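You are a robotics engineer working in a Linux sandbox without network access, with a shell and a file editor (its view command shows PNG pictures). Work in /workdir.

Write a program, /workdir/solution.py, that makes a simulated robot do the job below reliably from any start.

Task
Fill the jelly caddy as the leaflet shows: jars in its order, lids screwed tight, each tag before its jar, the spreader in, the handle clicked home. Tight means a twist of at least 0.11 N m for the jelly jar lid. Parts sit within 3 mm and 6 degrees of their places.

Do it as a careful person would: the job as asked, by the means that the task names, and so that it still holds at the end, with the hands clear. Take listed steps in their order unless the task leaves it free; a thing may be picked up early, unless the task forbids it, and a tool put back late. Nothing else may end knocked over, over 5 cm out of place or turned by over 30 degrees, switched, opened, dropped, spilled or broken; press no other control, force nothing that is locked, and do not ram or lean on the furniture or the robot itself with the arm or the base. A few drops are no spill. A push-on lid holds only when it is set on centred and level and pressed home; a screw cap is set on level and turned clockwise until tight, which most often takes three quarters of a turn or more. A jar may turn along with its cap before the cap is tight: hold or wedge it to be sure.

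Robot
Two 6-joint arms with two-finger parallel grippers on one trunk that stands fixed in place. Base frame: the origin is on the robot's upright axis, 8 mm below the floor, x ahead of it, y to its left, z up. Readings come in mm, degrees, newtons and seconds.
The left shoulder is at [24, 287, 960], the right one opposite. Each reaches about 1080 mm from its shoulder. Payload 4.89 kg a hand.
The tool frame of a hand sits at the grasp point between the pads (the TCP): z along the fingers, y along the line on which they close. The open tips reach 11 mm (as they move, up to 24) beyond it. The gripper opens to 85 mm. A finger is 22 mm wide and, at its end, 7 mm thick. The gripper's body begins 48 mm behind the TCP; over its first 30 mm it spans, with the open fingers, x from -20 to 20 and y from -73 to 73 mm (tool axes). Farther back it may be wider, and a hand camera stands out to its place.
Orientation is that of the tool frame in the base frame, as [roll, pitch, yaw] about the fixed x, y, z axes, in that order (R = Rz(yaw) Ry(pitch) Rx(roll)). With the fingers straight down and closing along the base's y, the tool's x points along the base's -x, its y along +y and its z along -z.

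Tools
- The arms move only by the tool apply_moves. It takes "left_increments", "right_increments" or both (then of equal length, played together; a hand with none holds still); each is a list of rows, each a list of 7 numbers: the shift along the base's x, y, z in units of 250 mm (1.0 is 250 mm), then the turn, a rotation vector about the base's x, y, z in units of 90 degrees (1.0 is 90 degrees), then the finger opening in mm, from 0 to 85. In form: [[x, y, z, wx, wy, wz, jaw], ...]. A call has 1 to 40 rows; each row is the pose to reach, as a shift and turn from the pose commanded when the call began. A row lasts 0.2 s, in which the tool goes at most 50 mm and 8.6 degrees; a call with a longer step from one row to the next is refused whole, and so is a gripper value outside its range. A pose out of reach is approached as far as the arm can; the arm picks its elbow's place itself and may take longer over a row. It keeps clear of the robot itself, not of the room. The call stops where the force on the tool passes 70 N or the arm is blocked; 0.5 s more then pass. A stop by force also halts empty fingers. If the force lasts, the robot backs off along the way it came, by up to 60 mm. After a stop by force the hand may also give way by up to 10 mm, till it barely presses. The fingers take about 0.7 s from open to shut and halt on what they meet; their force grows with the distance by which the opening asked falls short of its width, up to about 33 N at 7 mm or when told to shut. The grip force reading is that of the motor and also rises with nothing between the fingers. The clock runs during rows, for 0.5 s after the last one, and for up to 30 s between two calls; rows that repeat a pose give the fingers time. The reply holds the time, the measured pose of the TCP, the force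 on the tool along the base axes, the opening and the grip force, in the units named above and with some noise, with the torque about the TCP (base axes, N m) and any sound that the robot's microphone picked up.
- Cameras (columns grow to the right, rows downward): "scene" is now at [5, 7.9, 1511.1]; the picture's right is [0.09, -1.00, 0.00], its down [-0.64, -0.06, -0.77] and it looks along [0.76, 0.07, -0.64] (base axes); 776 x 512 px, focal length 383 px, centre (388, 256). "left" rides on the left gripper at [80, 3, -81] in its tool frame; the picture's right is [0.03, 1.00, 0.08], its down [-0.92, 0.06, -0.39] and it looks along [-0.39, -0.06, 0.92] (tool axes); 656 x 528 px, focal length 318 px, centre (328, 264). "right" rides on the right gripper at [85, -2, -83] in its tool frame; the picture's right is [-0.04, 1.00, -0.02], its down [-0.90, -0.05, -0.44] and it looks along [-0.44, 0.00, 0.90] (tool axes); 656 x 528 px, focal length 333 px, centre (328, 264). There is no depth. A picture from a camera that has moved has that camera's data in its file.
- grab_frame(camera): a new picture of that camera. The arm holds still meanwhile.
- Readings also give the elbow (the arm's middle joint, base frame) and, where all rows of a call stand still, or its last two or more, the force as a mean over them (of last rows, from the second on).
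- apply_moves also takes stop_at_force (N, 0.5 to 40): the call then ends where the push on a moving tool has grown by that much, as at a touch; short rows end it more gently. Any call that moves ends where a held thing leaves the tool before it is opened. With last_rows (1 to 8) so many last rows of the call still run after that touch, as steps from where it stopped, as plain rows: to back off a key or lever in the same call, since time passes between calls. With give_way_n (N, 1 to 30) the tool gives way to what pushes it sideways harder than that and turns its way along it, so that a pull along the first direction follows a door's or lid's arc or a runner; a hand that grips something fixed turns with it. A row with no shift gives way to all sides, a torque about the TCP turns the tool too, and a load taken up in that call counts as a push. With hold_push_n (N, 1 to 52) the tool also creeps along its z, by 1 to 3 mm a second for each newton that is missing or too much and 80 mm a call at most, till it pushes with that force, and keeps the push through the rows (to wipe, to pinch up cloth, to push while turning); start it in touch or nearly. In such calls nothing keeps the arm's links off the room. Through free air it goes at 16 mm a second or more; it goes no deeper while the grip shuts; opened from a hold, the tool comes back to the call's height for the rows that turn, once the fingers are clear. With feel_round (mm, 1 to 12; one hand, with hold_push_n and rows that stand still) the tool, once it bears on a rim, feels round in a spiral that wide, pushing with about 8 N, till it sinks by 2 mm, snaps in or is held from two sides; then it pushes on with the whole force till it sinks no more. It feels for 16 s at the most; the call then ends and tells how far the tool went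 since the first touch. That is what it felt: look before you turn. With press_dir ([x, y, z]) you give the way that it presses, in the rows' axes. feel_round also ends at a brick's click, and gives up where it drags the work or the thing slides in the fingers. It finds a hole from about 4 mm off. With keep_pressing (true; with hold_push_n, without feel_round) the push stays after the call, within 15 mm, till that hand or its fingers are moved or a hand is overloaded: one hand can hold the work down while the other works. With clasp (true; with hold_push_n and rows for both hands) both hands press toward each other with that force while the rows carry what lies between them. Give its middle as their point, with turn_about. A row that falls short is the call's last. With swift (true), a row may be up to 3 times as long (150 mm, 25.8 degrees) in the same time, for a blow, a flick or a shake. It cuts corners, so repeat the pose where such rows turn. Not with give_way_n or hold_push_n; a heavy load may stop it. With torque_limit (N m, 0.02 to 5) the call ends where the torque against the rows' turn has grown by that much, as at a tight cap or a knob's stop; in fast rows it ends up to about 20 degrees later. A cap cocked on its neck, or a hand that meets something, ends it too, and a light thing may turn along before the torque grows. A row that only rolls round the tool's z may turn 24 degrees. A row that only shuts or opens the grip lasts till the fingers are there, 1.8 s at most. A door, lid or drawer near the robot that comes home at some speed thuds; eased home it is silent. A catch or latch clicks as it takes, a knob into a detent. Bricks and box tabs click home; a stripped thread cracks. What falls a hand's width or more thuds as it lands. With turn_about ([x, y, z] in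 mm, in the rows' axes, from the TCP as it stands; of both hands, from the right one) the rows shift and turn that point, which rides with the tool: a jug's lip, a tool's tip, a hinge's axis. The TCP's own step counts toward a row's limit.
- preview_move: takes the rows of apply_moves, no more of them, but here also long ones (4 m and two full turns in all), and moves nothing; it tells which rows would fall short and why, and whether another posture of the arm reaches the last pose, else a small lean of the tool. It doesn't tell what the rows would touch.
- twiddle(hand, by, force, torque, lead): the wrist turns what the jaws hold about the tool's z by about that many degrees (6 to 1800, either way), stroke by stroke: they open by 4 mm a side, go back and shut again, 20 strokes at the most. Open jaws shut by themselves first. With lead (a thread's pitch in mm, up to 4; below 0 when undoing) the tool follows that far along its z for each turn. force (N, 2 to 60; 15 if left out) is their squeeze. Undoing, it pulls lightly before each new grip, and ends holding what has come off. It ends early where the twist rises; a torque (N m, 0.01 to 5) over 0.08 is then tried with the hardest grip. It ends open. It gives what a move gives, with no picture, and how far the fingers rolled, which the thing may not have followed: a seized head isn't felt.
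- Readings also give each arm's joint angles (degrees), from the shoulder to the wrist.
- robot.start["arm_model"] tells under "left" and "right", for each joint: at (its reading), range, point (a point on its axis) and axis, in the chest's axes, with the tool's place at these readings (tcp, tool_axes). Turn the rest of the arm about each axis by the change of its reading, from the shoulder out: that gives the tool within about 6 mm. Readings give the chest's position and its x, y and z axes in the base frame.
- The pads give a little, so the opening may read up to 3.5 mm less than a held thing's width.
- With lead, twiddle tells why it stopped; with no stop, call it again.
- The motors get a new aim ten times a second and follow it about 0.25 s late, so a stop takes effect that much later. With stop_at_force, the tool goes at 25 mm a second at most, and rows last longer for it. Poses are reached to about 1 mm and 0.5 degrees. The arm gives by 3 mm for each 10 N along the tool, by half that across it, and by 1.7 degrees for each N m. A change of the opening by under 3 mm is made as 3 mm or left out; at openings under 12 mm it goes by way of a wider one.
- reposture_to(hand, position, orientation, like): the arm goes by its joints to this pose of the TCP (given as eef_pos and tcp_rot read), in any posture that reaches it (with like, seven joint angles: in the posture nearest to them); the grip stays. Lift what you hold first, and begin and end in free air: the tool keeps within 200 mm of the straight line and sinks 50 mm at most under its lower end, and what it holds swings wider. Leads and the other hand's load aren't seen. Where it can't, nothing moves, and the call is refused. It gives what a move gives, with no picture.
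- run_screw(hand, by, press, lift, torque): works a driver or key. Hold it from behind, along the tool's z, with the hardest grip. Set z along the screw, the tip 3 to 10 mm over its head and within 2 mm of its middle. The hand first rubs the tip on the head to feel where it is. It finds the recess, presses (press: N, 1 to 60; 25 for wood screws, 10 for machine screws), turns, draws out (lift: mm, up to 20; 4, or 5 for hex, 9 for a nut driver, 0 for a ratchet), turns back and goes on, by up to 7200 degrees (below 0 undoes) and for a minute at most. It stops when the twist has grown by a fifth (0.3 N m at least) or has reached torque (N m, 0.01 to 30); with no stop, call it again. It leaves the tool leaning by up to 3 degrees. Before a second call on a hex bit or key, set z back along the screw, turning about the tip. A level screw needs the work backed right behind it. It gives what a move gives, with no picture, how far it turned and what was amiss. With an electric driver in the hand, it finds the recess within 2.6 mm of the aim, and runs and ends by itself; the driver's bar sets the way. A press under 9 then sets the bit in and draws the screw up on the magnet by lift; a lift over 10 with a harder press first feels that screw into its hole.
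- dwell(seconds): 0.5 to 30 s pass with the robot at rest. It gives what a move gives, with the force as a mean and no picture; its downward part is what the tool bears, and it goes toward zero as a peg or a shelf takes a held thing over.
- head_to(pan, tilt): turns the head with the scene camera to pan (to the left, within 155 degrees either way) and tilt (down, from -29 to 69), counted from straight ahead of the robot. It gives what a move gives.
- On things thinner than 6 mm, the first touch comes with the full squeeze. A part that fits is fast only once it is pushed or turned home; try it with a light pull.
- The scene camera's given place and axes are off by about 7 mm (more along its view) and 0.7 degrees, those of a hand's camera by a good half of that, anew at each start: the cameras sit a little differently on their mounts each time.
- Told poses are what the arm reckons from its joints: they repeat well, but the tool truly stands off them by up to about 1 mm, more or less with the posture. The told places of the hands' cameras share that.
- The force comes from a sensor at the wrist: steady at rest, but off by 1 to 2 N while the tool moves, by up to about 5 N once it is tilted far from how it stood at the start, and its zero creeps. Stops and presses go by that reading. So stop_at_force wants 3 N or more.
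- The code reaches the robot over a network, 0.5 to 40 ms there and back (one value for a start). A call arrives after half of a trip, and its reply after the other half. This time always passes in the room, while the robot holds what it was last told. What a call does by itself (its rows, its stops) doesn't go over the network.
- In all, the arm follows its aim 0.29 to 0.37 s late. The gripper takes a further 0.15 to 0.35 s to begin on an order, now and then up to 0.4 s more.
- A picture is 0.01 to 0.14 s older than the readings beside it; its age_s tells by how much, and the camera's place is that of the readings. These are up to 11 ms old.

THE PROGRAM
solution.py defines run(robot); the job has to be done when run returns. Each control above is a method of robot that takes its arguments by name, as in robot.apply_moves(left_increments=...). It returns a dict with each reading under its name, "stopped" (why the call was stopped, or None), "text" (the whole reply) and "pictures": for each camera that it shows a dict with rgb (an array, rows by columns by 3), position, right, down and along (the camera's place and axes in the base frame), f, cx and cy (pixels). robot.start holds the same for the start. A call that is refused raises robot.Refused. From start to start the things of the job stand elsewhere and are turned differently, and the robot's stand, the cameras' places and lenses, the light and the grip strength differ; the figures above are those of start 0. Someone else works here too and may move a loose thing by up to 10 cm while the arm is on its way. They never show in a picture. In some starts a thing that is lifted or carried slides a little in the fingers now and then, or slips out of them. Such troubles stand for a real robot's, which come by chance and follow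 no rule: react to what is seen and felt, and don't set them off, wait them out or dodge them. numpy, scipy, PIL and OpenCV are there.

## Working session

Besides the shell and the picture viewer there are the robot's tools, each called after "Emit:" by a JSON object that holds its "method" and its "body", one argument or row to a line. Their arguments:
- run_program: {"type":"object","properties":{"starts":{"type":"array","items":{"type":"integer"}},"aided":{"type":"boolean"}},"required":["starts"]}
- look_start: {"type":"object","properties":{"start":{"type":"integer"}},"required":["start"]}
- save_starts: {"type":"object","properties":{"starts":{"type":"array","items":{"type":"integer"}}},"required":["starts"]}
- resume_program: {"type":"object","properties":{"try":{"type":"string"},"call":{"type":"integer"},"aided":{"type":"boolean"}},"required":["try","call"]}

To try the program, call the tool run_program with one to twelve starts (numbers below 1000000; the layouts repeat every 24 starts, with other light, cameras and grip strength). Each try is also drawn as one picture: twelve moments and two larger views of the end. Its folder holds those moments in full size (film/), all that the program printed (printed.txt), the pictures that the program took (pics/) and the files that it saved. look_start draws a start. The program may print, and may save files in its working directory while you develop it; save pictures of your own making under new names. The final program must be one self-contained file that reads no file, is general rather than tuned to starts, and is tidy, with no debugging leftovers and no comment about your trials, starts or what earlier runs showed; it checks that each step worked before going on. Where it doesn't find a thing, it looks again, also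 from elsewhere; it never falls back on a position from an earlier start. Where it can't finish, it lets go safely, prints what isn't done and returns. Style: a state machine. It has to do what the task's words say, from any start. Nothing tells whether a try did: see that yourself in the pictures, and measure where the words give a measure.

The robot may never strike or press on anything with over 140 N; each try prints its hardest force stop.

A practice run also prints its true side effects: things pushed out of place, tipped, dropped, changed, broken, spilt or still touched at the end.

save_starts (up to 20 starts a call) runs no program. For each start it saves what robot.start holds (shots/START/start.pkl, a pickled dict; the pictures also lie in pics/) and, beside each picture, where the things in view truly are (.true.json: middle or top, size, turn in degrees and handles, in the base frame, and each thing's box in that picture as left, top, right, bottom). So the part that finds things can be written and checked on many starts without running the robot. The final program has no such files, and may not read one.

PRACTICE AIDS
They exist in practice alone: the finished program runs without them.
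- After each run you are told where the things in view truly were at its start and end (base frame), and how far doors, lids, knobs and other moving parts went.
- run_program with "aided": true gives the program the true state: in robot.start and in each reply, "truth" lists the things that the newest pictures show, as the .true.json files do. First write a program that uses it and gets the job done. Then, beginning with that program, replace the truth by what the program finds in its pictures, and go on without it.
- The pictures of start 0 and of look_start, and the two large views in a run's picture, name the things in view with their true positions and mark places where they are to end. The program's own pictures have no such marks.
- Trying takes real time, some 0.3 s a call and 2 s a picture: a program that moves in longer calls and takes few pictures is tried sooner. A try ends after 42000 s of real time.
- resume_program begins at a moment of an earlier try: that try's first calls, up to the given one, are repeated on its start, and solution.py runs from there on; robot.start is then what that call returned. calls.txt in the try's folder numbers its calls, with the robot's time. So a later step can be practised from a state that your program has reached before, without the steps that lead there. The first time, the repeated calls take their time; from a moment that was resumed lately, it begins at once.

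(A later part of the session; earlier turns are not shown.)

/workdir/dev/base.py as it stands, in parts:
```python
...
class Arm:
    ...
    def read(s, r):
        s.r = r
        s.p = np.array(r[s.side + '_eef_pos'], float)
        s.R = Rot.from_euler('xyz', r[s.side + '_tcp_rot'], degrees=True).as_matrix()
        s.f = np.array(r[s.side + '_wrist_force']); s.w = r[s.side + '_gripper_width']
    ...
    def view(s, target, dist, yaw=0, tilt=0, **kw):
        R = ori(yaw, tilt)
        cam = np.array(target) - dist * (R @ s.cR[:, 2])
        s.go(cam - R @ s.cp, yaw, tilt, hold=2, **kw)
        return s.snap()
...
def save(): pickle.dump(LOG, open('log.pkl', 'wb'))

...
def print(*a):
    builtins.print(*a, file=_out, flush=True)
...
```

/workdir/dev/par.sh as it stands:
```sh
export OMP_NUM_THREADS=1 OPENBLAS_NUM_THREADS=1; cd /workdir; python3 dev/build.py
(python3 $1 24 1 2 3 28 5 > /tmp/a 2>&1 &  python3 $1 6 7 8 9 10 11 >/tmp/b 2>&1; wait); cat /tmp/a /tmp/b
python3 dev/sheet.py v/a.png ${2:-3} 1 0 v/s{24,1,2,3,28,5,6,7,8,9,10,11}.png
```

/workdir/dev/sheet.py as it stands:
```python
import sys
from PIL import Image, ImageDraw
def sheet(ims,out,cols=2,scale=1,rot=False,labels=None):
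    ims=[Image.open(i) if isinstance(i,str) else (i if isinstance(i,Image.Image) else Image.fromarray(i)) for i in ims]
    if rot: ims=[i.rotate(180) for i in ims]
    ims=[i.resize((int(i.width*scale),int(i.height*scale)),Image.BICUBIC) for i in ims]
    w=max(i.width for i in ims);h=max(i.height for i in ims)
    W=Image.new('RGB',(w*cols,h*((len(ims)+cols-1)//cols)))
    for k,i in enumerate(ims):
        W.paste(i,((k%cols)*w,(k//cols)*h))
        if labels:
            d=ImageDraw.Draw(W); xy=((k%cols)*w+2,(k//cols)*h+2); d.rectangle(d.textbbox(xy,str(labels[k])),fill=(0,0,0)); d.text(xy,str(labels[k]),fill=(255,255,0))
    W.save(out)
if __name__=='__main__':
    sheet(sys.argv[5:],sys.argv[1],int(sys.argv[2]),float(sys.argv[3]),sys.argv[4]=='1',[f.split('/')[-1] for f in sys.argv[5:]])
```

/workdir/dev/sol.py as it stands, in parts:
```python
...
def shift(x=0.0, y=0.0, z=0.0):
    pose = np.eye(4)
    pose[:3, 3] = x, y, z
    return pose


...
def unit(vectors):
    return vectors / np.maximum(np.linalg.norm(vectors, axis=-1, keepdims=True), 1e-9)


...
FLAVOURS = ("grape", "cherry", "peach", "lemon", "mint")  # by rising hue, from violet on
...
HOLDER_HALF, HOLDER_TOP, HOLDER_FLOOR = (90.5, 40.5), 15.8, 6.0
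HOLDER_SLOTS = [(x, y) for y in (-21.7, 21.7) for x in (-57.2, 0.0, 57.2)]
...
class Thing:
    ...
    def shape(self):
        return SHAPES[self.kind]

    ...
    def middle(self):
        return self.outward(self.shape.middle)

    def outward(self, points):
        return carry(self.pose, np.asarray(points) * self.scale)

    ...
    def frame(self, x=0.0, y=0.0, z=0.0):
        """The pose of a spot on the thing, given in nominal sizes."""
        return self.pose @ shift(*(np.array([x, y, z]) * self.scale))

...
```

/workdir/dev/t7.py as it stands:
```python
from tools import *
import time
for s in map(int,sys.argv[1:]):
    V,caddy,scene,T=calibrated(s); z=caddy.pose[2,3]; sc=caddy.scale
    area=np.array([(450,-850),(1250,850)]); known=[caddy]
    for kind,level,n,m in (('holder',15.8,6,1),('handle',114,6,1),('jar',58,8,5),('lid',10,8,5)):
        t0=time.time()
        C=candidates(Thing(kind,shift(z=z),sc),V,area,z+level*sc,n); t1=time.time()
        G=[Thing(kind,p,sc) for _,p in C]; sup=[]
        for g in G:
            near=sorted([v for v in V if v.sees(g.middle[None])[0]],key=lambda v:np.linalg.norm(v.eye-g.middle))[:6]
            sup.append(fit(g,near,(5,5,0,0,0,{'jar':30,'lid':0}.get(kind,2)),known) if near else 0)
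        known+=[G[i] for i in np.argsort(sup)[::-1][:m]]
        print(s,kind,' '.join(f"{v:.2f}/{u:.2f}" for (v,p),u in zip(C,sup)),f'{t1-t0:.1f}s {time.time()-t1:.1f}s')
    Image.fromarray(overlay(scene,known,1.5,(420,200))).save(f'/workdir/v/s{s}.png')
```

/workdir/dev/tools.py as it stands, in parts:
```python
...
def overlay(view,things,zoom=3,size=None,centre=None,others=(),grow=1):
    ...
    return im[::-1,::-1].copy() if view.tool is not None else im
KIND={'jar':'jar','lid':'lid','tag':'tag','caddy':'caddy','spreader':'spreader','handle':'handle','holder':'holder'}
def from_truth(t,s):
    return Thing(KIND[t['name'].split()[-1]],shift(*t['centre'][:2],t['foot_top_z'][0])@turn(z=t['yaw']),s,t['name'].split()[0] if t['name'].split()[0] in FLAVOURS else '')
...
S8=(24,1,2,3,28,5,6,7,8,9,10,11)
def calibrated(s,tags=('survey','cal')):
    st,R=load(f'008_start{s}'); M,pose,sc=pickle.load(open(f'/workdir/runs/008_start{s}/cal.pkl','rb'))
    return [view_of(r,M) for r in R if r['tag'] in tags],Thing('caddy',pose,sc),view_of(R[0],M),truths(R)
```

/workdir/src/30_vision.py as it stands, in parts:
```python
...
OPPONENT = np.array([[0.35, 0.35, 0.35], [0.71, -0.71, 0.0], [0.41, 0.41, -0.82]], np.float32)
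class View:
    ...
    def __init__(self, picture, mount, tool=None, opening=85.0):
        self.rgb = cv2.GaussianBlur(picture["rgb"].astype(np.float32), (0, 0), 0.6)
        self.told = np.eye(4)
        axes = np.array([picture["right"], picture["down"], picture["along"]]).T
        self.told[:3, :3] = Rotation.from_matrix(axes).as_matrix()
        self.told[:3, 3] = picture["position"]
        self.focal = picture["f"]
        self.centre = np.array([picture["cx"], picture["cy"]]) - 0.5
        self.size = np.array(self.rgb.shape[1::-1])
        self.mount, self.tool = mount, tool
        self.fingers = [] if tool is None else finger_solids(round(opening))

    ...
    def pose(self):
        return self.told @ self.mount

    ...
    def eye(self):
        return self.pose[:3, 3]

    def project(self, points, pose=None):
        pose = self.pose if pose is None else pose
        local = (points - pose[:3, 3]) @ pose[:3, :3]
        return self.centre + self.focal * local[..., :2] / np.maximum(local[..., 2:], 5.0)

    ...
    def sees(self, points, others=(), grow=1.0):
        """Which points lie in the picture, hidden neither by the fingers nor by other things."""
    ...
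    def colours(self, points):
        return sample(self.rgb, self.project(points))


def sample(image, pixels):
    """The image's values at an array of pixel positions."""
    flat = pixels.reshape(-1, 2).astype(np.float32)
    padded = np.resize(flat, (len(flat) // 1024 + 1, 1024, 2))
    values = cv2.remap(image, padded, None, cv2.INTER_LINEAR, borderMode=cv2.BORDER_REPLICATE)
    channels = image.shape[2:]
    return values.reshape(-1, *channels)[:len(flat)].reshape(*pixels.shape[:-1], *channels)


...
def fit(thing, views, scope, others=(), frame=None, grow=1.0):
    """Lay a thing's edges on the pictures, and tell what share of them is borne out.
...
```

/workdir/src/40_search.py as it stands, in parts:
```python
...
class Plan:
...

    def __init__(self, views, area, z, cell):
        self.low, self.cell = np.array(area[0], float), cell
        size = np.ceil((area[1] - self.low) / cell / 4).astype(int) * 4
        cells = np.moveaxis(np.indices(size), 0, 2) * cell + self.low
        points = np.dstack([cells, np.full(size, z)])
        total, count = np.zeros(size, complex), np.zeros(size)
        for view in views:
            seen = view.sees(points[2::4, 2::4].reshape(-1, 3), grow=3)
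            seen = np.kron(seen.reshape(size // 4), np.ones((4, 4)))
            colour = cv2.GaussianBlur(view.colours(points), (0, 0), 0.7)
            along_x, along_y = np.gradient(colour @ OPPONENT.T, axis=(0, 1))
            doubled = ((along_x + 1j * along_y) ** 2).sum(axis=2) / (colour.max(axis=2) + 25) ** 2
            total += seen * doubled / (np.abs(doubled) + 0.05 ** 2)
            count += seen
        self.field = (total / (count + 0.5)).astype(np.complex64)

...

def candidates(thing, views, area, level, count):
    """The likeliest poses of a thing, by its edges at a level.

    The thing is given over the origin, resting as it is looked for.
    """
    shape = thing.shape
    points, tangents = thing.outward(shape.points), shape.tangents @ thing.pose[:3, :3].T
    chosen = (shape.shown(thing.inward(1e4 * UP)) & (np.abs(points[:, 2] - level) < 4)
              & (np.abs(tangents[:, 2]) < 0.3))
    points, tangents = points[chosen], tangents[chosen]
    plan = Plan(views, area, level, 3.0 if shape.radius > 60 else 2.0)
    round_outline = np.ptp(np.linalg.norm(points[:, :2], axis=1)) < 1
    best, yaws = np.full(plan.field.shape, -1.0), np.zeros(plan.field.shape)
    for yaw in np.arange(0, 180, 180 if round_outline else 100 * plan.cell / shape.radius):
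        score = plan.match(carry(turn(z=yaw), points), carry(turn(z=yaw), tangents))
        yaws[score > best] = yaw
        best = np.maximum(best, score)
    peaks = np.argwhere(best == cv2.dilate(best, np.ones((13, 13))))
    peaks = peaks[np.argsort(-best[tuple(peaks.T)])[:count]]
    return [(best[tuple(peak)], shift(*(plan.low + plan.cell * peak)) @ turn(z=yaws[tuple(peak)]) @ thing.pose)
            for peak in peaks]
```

View /workdir/v/a.png

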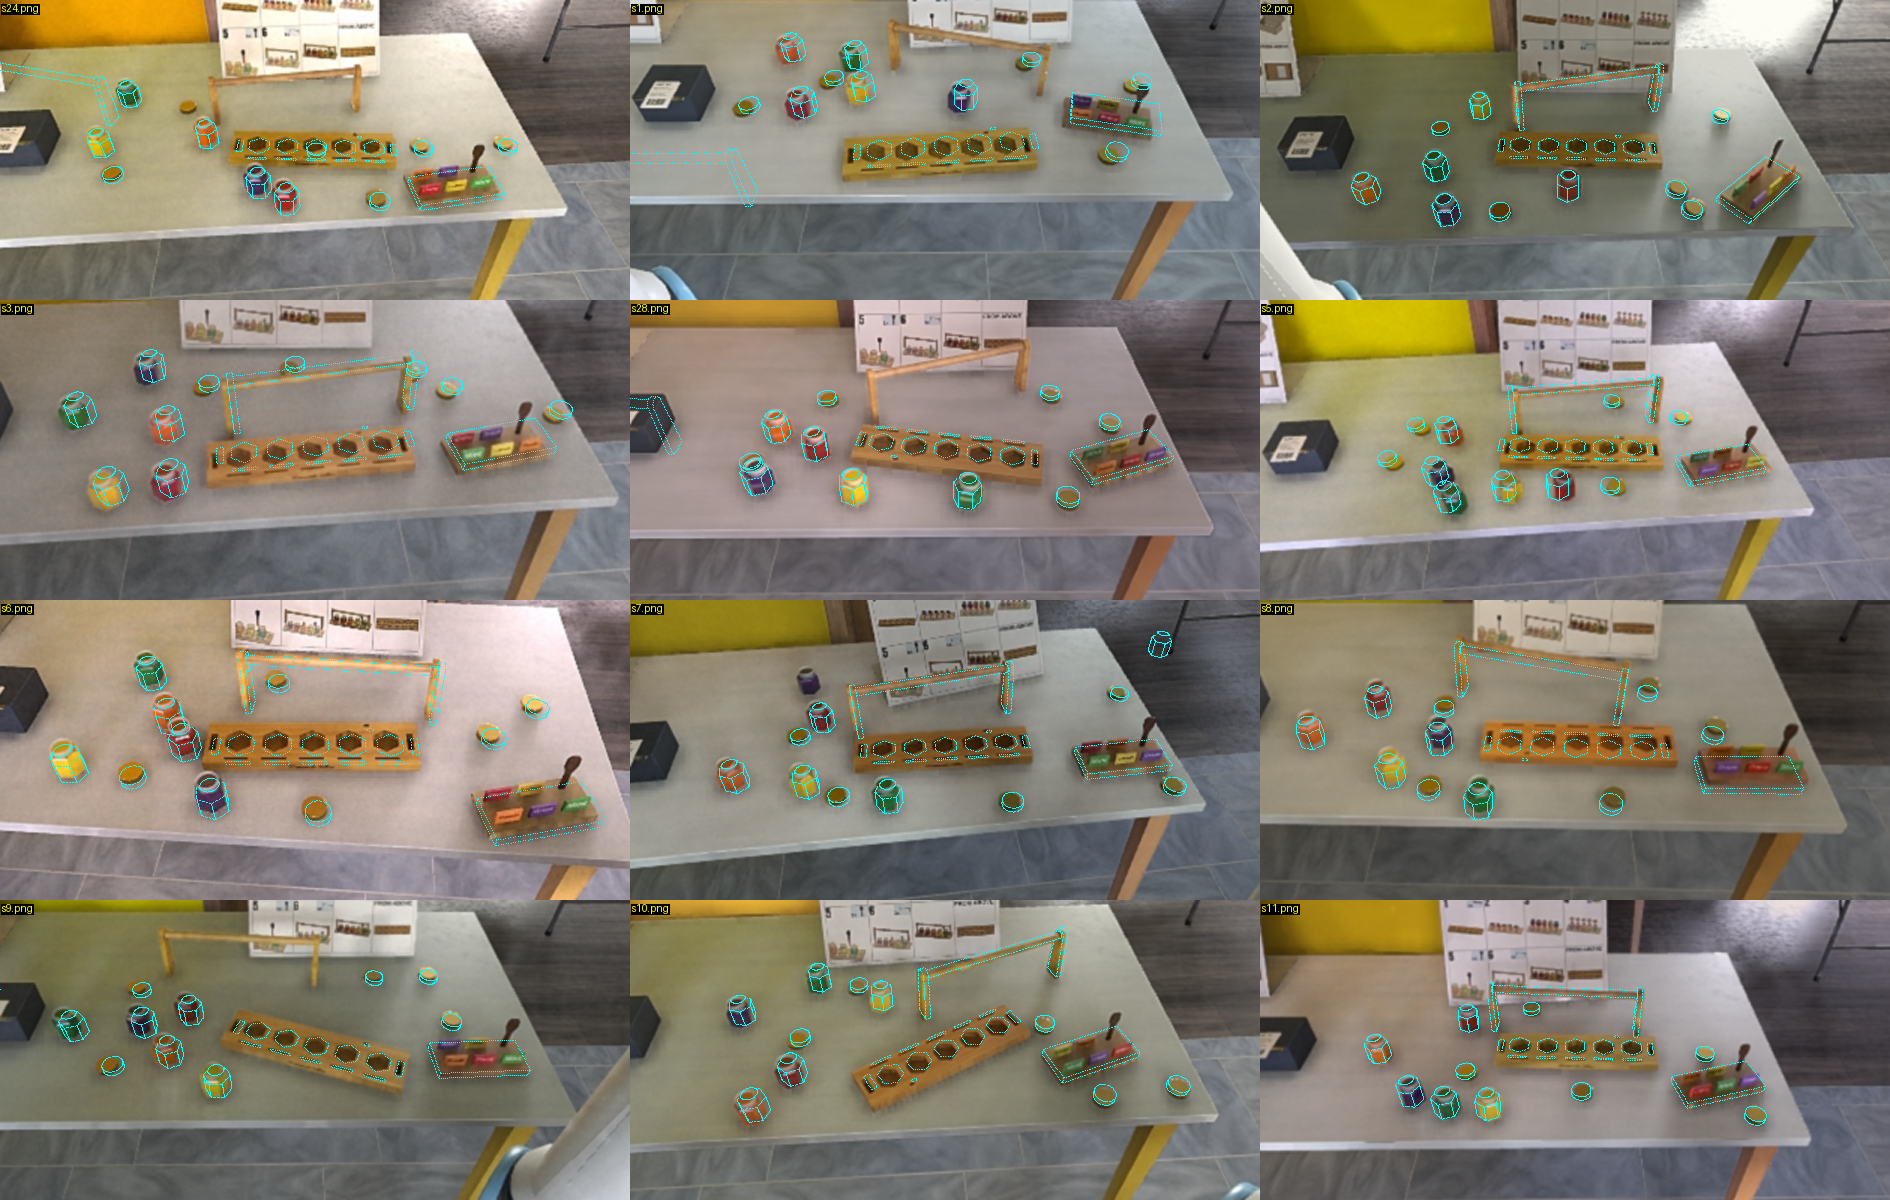

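```bash
cd /workdir && python3 - <<'E'
p='src/40_search.py'; s=open(p).read()
s=s.replace("def __init__(self, views, area, z, cell):","def __init__(self, views, area, z, cell, known):")
s=s.replace("reshape(-1, 3), grow=3)","reshape(-1, 3), known, grow=3)")
s=s.replace("""            along_x, along_y = np.gradient(colour @ OPPONENT.T, axis=(0, 1))
            doubled = ((along_x + 1j * along_y) ** 2).sum(axis=2) / (colour.max(axis=2) + 25) ** 2
            total += seen * doubled / (np.abs(doubled) + 0.05 ** 2)
""","""            along_x, along_y = np.gradient(chroma(colour), axis=(0, 1))
            doubled = ((along_x + 1j * along_y) ** 2).sum(axis=2)
            total += seen * doubled / (np.abs(doubled) + 0.04 ** 2)
""")
s=s.replace("(count + 0.5)","(count + 1.5)").replace("level, count):","level, count, known):").replace("else 2.0)","else 2.0, known)")
open(p,'w').write(s)
p='src/30_vision.py'; s=open(p).read()
s=s.replace("def sample(image, pixels):","def chroma(rgb):\n    return np.log(rgb + 12) @ OPPONENT[1:].T\n\n\ndef sample(image, pixels):")
open(p,'w').write(s)
E
sed -i 's/z+level\*sc,n)/z+level*sc,n,known)/' dev/t7.py; bash dev/par.sh dev/t7.py | sort -k2,2 -s
```

```text
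24 handle 0.30/0.43 0.28/0.26 0.26/0.35 0.26/0.24 0.25/0.27 0.24/0.29 2.7s 0.7s
1 handle 0.34/0.17 0.34/0.19 0.27/0.22 0.27/0.44 0.26/0.44 0.26/0.38 2.6s 0.7s
2 handle 0.33/0.54 0.31/0.34 0.29/0.18 0.25/0.05 0.21/0.08 0.20/0.21 3.4s 0.6s
3 handle 0.49/0.79 0.34/0.21 0.34/0.31 0.33/0.28 0.32/0.41 0.28/0.23 3.3s 0.8s
28 handle 0.24/0.26 0.23/0.23 0.23/0.24 0.23/0.31 0.22/0.40 0.22/0.26 3.6s 0.6s
5 handle 0.42/0.75 0.27/0.22 0.26/0.22 0.26/0.25 0.25/0.29 0.25/0.31 2.8s 0.5s
6 handle 0.43/0.78 0.32/0.22 0.29/0.24 0.28/0.28 0.28/0.25 0.28/0.27 2.6s 0.5s
7 handle 0.38/0.44 0.38/0.66 0.28/0.23 0.27/0.33 0.24/0.30 0.22/0.23 3.3s 0.8s
8 handle 0.41/0.75 0.25/0.14 0.23/0.25 0.18/0.14 0.18/0.09 0.18/0.20 2.6s 0.8s
9 handle 0.36/0.47 0.33/0.40 0.32/0.39 0.32/0.27 0.31/0.39 0.31/0.35 3.1s 0.5s
10 handle 0.45/0.81 0.34/0.25 0.26/0.20 0.25/0.21 0.21/0.19 0.20/0.15 3.4s 0.7s
11 handle 0.44/0.74 0.21/0.17 0.21/0.33 0.21/0.29 0.20/0.18 0.19/0.19 2.8s 0.8s
24 holder 0.44/0.66 0.35/0.45 0.32/0.19 0.28/0.33 0.27/0.27 0.27/0.27 1.4s 0.5s
1 holder 0.36/0.67 0.24/0.47 0.20/0.48 0.19/0.02 0.19/0.41 0.18/0.39 1.3s 0.5s
2 holder 0.44/0.75 0.25/0.44 0.23/0.35 0.22/0.14 0.21/0.46 0.21/0.31 1.7s 0.6s
3 holder 0.48/0.77 0.31/0.27 0.27/0.18 0.27/0.09 0.27/0.22 0.26/0.12 1.5s 0.5s
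28 holder 0.40/0.70 0.21/0.35 0.18/0.32 0.17/0.20 0.17/0.28 0.16/0.11 1.9s 0.8s
5 holder 0.46/0.69 0.34/0.35 0.30/0.06 0.26/0.27 0.20/0.23 0.20/0.25 1.8s 0.7s
6 holder 0.46/0.76 0.31/0.32 0.28/0.03 0.28/0.03 0.27/0.26 0.27/0.25 1.9s 0.6s
7 holder 0.44/0.76 0.24/0.06 0.24/0.21 0.23/0.46 0.22/0.31 0.19/0.06 1.3s 0.4s
8 holder 0.46/0.70 0.28/0.47 0.22/0.06 0.22/0.52 0.22/0.20 0.22/0.24 1.4s 0.6s
9 holder 0.44/0.73 0.23/0.34 0.21/0.29 0.20/0.50 0.19/0.42 0.19/0.28 1.4s 0.4s
10 holder 0.49/0.75 0.24/0.32 0.24/0.44 0.24/0.29 0.21/0.34 0.21/0.11 1.9s 0.8s
11 holder 0.48/0.77 0.24/0.24 0.21/0.46 0.21/0.25 0.20/0.27 0.20/0.19 1.5s 0.6s
24 jar 0.70/0.64 0.57/0.64 0.47/0.64 0.43/0.65 0.34/0.65 0.20/0.12 0.19/0.11 0.18/0.27 1.2s 1.0s
1 jar 0.57/0.66 0.40/0.66 0.35/0.64 0.32/0.55 0.31/0.68 0.21/0.19 0.20/0.13 0.20/0.14 1.1s 1.4s
2 jar 0.63/0.72 0.54/0.67 0.45/0.70 0.36/0.71 0.29/0.75 0.21/0.11 0.19/0.20 0.18/0.26 1.2s 1.3s
3 jar 0.59/0.74 0.57/0.66 0.56/0.54 0.26/0.10 0.25/0.64 0.24/0.71 0.21/0.14 0.21/0.18 1.4s 1.3s
28 jar 0.72/0.65 0.58/0.63 0.51/0.72 0.50/0.67 0.35/0.72 0.23/0.11 0.21/0.25 0.19/0.17 1.3s 1.3s
5 jar 0.67/0.59 0.64/0.58 0.44/0.67 0.42/0.65 0.29/0.68 0.20/0.26 0.19/0.33 0.19/0.14 1.0s 1.0s
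6 jar 0.49/0.50 0.46/0.70 0.36/0.66 0.33/0.67 0.29/0.64 0.25/0.13 0.23/0.13 0.21/0.27 1.1s 0.8s
7 jar 0.53/0.66 0.50/0.60 0.45/0.66 0.35/0.63 0.34/0.26 0.18/0.21 0.17/0.30 0.17/0.31 1.0s 0.8s
8 jar 0.52/0.59 0.45/0.62 0.43/0.57 0.40/0.59 0.27/0.62 0.21/0.22 0.17/0.10 0.17/0.30 1.3s 1.3s
9 jar 0.65/0.62 0.48/0.59 0.41/0.65 0.33/0.62 0.30/0.64 0.22/0.35 0.21/0.28 0.19/0.29 1.3s 1.2s
10 jar 0.56/0.65 0.52/0.73 0.50/0.69 0.39/0.71 0.36/0.67 0.32/0.27 0.24/0.16 0.19/0.30 1.4s 1.1s
11 jar 0.65/0.65 0.46/0.64 0.45/0.64 0.37/0.67 0.30/0.67 0.25/0.17 0.22/0.26 0.20/0.23 1.3s 1.3s
24 lid 0.65/0.73 0.63/0.77 0.61/0.80 0.50/0.78 0.28/0.65 0.18/0.47 0.17/0.37 0.16/0.34 1.0s 0.6s
1 lid 0.71/0.86 0.62/0.82 0.62/0.67 0.42/0.67 0.42/0.72 0.17/0.52 0.17/0.33 0.16/0.36 1.1s 0.6s
2 lid 0.72/0.77 0.63/0.79 0.58/0.76 0.58/0.79 0.39/0.77 0.18/0.38 0.16/0.18 0.16/0.38 1.5s 1.0s
3 lid 0.63/0.83 0.58/0.83 0.51/0.77 0.51/0.78 0.38/0.73 0.19/0.34 0.18/0.33 0.17/0.32 1.6s 0.9s
28 lid 0.63/0.79 0.62/0.79 0.55/0.76 0.52/0.82 0.51/0.82 0.18/0.28 0.16/0.57 0.15/0.43 1.4s 0.9s
5 lid 0.73/0.75 0.64/0.81 0.61/0.83 0.57/0.80 0.57/0.81 0.18/0.60 0.17/0.35 0.16/0.34 1.3s 0.8s
6 lid 0.76/0.75 0.67/0.80 0.64/0.81 0.57/0.81 0.55/0.80 0.18/0.36 0.15/0.28 0.15/0.30 1.2s 0.7s
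7 lid 0.75/0.77 0.71/0.67 0.71/0.79 0.45/0.76 0.38/0.79 0.18/0.29 0.18/0.40 0.17/0.45 1.1s 0.6s
8 lid 0.74/0.74 0.69/0.72 0.64/0.68 0.54/0.77 0.45/0.76 0.19/0.22 0.18/0.14 0.17/0.34 1.3s 0.7s
9 lid 0.64/0.72 0.62/0.77 0.55/0.79 0.55/0.79 0.44/0.79 0.19/0.30 0.18/0.34 0.16/0.43 1.5s 1.0s
10 lid 0.77/0.78 0.66/0.78 0.62/0.77 0.53/0.79 0.38/0.78 0.21/0.32 0.16/0.52 0.16/0.31 1.3s 0.6s
11 lid 0.77/0.73 0.77/0.79 0.61/0.85 0.57/0.83 0.54/0.84 0.17/0.32 0.15/0.30 0.15/0.35 1.5s 0.9s
```

```bash
cd /workdir && python3 - <<'E'
p='src/30_vision.py'; s=open(p).read()
s=s.replace("""        self.told = np.eye(4)
        axes""","""        pixels = self.rgb[::4, ::4].reshape(-1, 3)
        light = pixels.min(axis=1)
        self.grey = np.median(chroma(pixels[light >= np.median(light)]), axis=0)
        self.told = np.eye(4)
        axes""")
s=s.replace("""        return sample(self.rgb, self.project(points))
""","""        return sample(self.rgb, self.project(points))

    def tints(self, points):
        return chroma(self.colours(points)) - self.grey
""")
open(p,'w').write(s)
E
cat >> src/40_search.py <<'E'


def tint_of(thing, views, others):
    points = thing.outward(0.8 * thing.shape.skin + 0.2 * thing.shape.middle)
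    others = [other for other in others if other is not thing]
    tints = np.concatenate([view.tints(points)[view.sees(points, others)] for view in views])
    return np.median(tints, axis=0) if len(tints) else np.zeros(2)


def hue_of(tint):
    """An angle that rises from blue over violet, red and yellow to green."""
    return (np.degrees(np.arctan2(tint[..., 1], tint[..., 0])) + 135) % 360
E
cat > dev/t9.py <<'E'
from tools import *
import time
def near(g,V): return sorted([v for v in V if v.sees(g.middle[None])[0]],key=lambda v:np.linalg.norm(v.eye-g.middle))[:5]
for s in map(int,sys.argv[1:]):
    V,caddy,scene,T=calibrated(s); z=caddy.pose[2,3]; sc=caddy.scale
    area=np.array([(450,-850),(1250,850)]); known=[caddy]
    h=Thing('holder',candidates(Thing('holder',shift(z=z),sc),V,area,z+15.8*sc,1,known)[0][1],sc); fit(h,near(h,V),(5,5,0,0,0,3)); known.append(h)
    tags=[Thing('tag',h.frame(*xy,HOLDER_FLOOR),sc) for xy in HOLDER_SLOTS]
    sp=[Thing('spreader',t.pose,sc) for t in tags]
    a=[fit(t,near(t,V),(3,3,0,2,2,3),[h]+tags) for t in tags]
    b=[fit(t,near(t,V),(3,3,0,2,2,3),[h]+[u for u in tags if u is not k]) for t,k in zip(sp,tags)]
    k=np.argmax(np.array(b)-a); known+=[sp[k]]+tags[:k]+tags[k+1:]
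    print(s,np.array(a),np.array(b))
    Image.fromarray(overlay(near(h,V)[1],known[1:],2,(240,200),others=known)).save(f'/workdir/v/s{s}.png')
    TT=[from_truth(t,sc) for t in T]
    for kind in('tag','jar','lid'):
        L=sorted([t for t in TT if t.kind==kind],key=lambda t:(FLAVOURS+('',)).index(t.flavour))
        print('  ',kind,' '.join(f"{t.flavour[:1]}{hue_of(c):4.0f}/{np.linalg.norm(c):.2f}" for t in L for c in [tint_of(t,near(t,V),TT)]))
E
bash dev/par.sh dev/t9.py 4 | sort -k1,1 -s
```

```text
   jar g  94/0.22 c 168/0.60 p 196/0.87 l 219/0.94 m 252/0.21
   jar g  81/0.24 c 146/0.56 p 178/0.66 l 213/0.89 m 266/0.43
   jar g 107/0.15 c 177/0.56 p 203/1.03 l 221/0.93 m 298/0.27
   jar g  87/0.16 c 159/0.58 p 189/0.70 l 215/0.79 m 277/0.32
   jar g  95/0.22 c 178/0.73 p 202/1.11 l 221/1.16 m 291/0.42
   jar g  87/0.18 c 164/0.50 p 191/0.66 l 216/0.68 m 287/0.23
   jar g  99/0.17 c 169/0.57 p 191/0.70 l 219/0.94 m 280/0.27
   jar g 134/0.15 c 169/0.51 p 187/0.58 l 217/0.74 m 281/0.28
   jar g  92/0.14 c 172/0.48 p 196/0.66 l 219/0.62 m 291/0.22
   jar g  97/0.18 c 180/0.59 p 200/0.89 l 220/0.95 m 300/0.30
   jar g  75/0.24 c 165/0.51 p 190/0.72 l 218/0.77 m 293/0.21
   jar g  86/0.15 c 187/0.37 p 193/0.66 l 215/0.62 m 284/0.24
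   lid  207/0.46  208/0.46  207/0.48  212/0.70
   lid  216/0.79  213/0.64  215/0.70  217/1.27
   lid  207/0.38  208/0.44  207/0.45  208/0.48
   lid  214/0.58  211/0.54  213/0.54  213/0.67
   lid  214/0.61  215/0.67  215/0.53  213/0.78
   lid  217/0.80  215/0.72  217/0.72  217/1.27
   lid  214/0.76  214/0.74  214/0.80  211/0.74
   lid  217/0.50  217/0.61  216/0.65  218/1.24
   lid  215/0.51  215/0.56  211/0.51  219/1.28
   lid  208/0.50  207/0.49  207/0.47  207/0.59
   lid  211/0.54  209/0.64  209/0.56  212/0.86
   lid  214/0.71  213/0.66  214/0.64  214/0.97
   tag g  85/0.32 c 151/0.79 p 192/0.73 l 213/0.72 m 264/0.45
   tag g  91/0.24 c 154/0.71 p 194/0.69 l 215/0.67 m 257/0.25
   tag g  91/0.29 c 181/0.62 p 204/0.89 l 218/0.79 m 266/0.30
   tag g  83/0.31 c 166/0.60 p 197/0.60 l 217/0.55 m 273/0.33
   tag g  83/0.32 c 174/0.57 p 201/0.66 l 218/0.58 m 278/0.33
   tag g  83/0.35 c 176/0.58 p 198/0.65 l 219/0.59 m 287/0.35
   tag g  87/0.29 c 164/0.72 p 198/0.75 l 216/0.75 m 268/0.46
   tag g  77/0.30 c 159/0.60 p 193/0.59 l 216/0.57 m 265/0.31
   tag g  85/0.39 c 176/0.77 p 204/0.96 l 220/0.88 m 266/0.30
   tag g  75/0.39 c 155/0.58 p 191/0.65 l 213/0.61 m 262/0.28
   tag g  81/0.30 c 167/0.54 p 200/0.70 l 219/0.58 m 278/0.30
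   tag g  82/0.32 c 165/0.82 p 199/0.83 l 219/0.77 m 274/0.43
1 [0.2  0.74 0.74 0.63 0.69 0.69] [0.69 0.24 0.18 0.34 0.37 0.29]
10 [0.26 0.81 0.86 0.73 0.7  0.66] [0.83 0.25 0.28 0.26 0.24 0.3 ]
11 [0.42 0.85 0.81 0.74 0.72 0.64] [0.82 0.44 0.41 0.35 0.39 0.34]
2 [0.31 0.73 0.76 0.74 0.73 0.74] [0.73 0.28 0.27 0.18 0.21 0.25]
24 [0.37 0.75 0.71 0.68 0.7  0.63] [0.81 0.38 0.33 0.32 0.31 0.3 ]
28 [0.32 0.83 0.8  0.7  0.75 0.81] [0.84 0.36 0.37 0.32 0.25 0.28]
3 [0.4  0.73 0.71 0.72 0.75 0.75] [0.75 0.29 0.38 0.28 0.36 0.38]
5 [0.29 0.71 0.71 0.74 0.67 0.73] [0.81 0.31 0.37 0.3  0.28 0.29]
6 [0.3  0.87 0.83 0.8  0.78 0.75] [0.75 0.28 0.34 0.51 0.56 0.43]
7 [0.33 0.69 0.74 0.72 0.83 0.72] [0.84 0.34 0.25 0.33 0.31 0.39]
8 [0.28 0.8  0.8  0.75 0.78 0.82] [0.77 0.41 0.32 0.37 0.47 0.43]
9 [0.41 0.69 0.75 0.75 0.72 0.68] [0.74 0.36 0.32 0.34 0.37 0.34]
```

View /workdir/v/a.png

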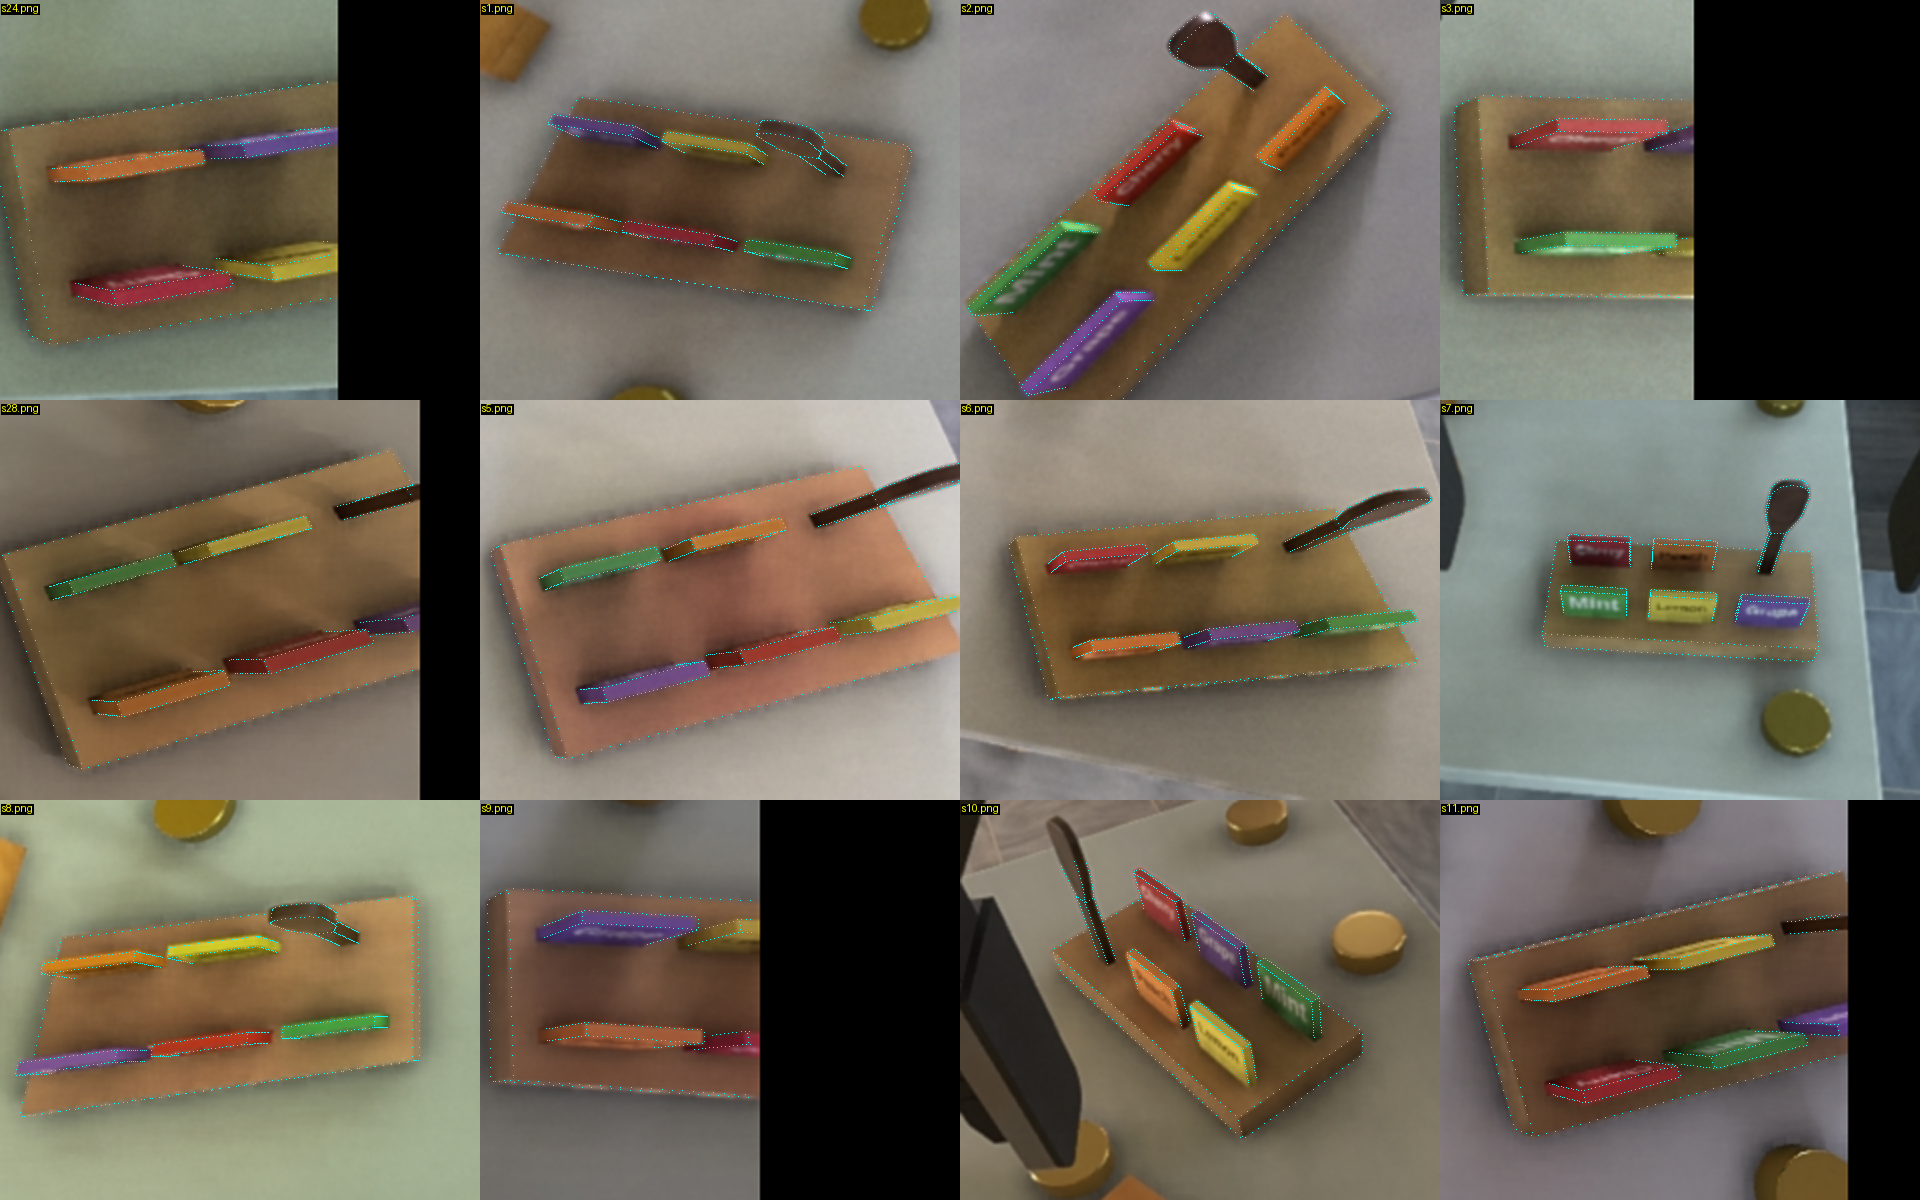

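```bash
cd /workdir && cat > dev/t10.py <<'E'
from tools import *
C={24:[(54,245),(316,272),(333,82)],1:[(589,272),(843,283),(849,101)],3:[(1644,242),(1914,324),(1683,74)],5:[(567,660),(855,707),(874,489)],8:[(56,1043),(292,1068),(306,888)],10:[(1033,1141),(1371,1157),(1037,919)]}
ims=[]
for s,c in C.items():
    V,caddy,scene,T=calibrated(s,('leaflet',)); z=caddy.pose[2,3]; v=V[0]; k=S8.index(s)
    px=v.size-1-((np.array(c)-[492*(k%4),396*(k//4)]+.5)/.75-.5)
    rays=np.c_[(px-v.centre)/v.focal,np.ones(3)]@v.pose[:3,:3].T
    a,b=[v.eye+r*(z-v.eye[2])/r[2] for r in rays[:2]]; u=unit(b-a); f=a if s in(3,10) else b
    t=v.eye+rays[2]*((f-v.eye)@u)/(rays[2]@u); w=t-f
    print(s,round(caddy.scale,3),(a+b)/2,np.degrees(np.arctan2(u[1],u[0])).round(1),np.linalg.norm(b-a).round(),np.linalg.norm(w).round(),np.degrees(np.arccos(unit(w)[2])).round(1))
    A,B=np.meshgrid(np.linspace(-.05,1.05,660),np.linspace(1.05,-.05,495))
    ims.append(v.colours(a+A[...,None]*(b-a)+B[...,None]*w).astype(np.uint8))
sheet(ims,'v/a.png',3)
E
python3 dev/t10.py
```

```text
24 0.984 [1110.25   39.34  733.44] -84.6 429.0 304.0 28.7
1 1.032 [1065.15  -41.52  718.25] -82.6 426.0 309.0 30.1
3 0.981 [1097.21 -134.02  719.77] -99.2 426.0 306.0 30.6
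5 1.029 [1083.78  -21.51  730.06] -89.8 426.0 317.0 33.6
8 0.979 [1065.04   76.05  726.98] -86.6 430.0 307.0 29.8
10 0.966 [973.58  32.35 720.66] -85.7 426.0 307.0 30.3
```

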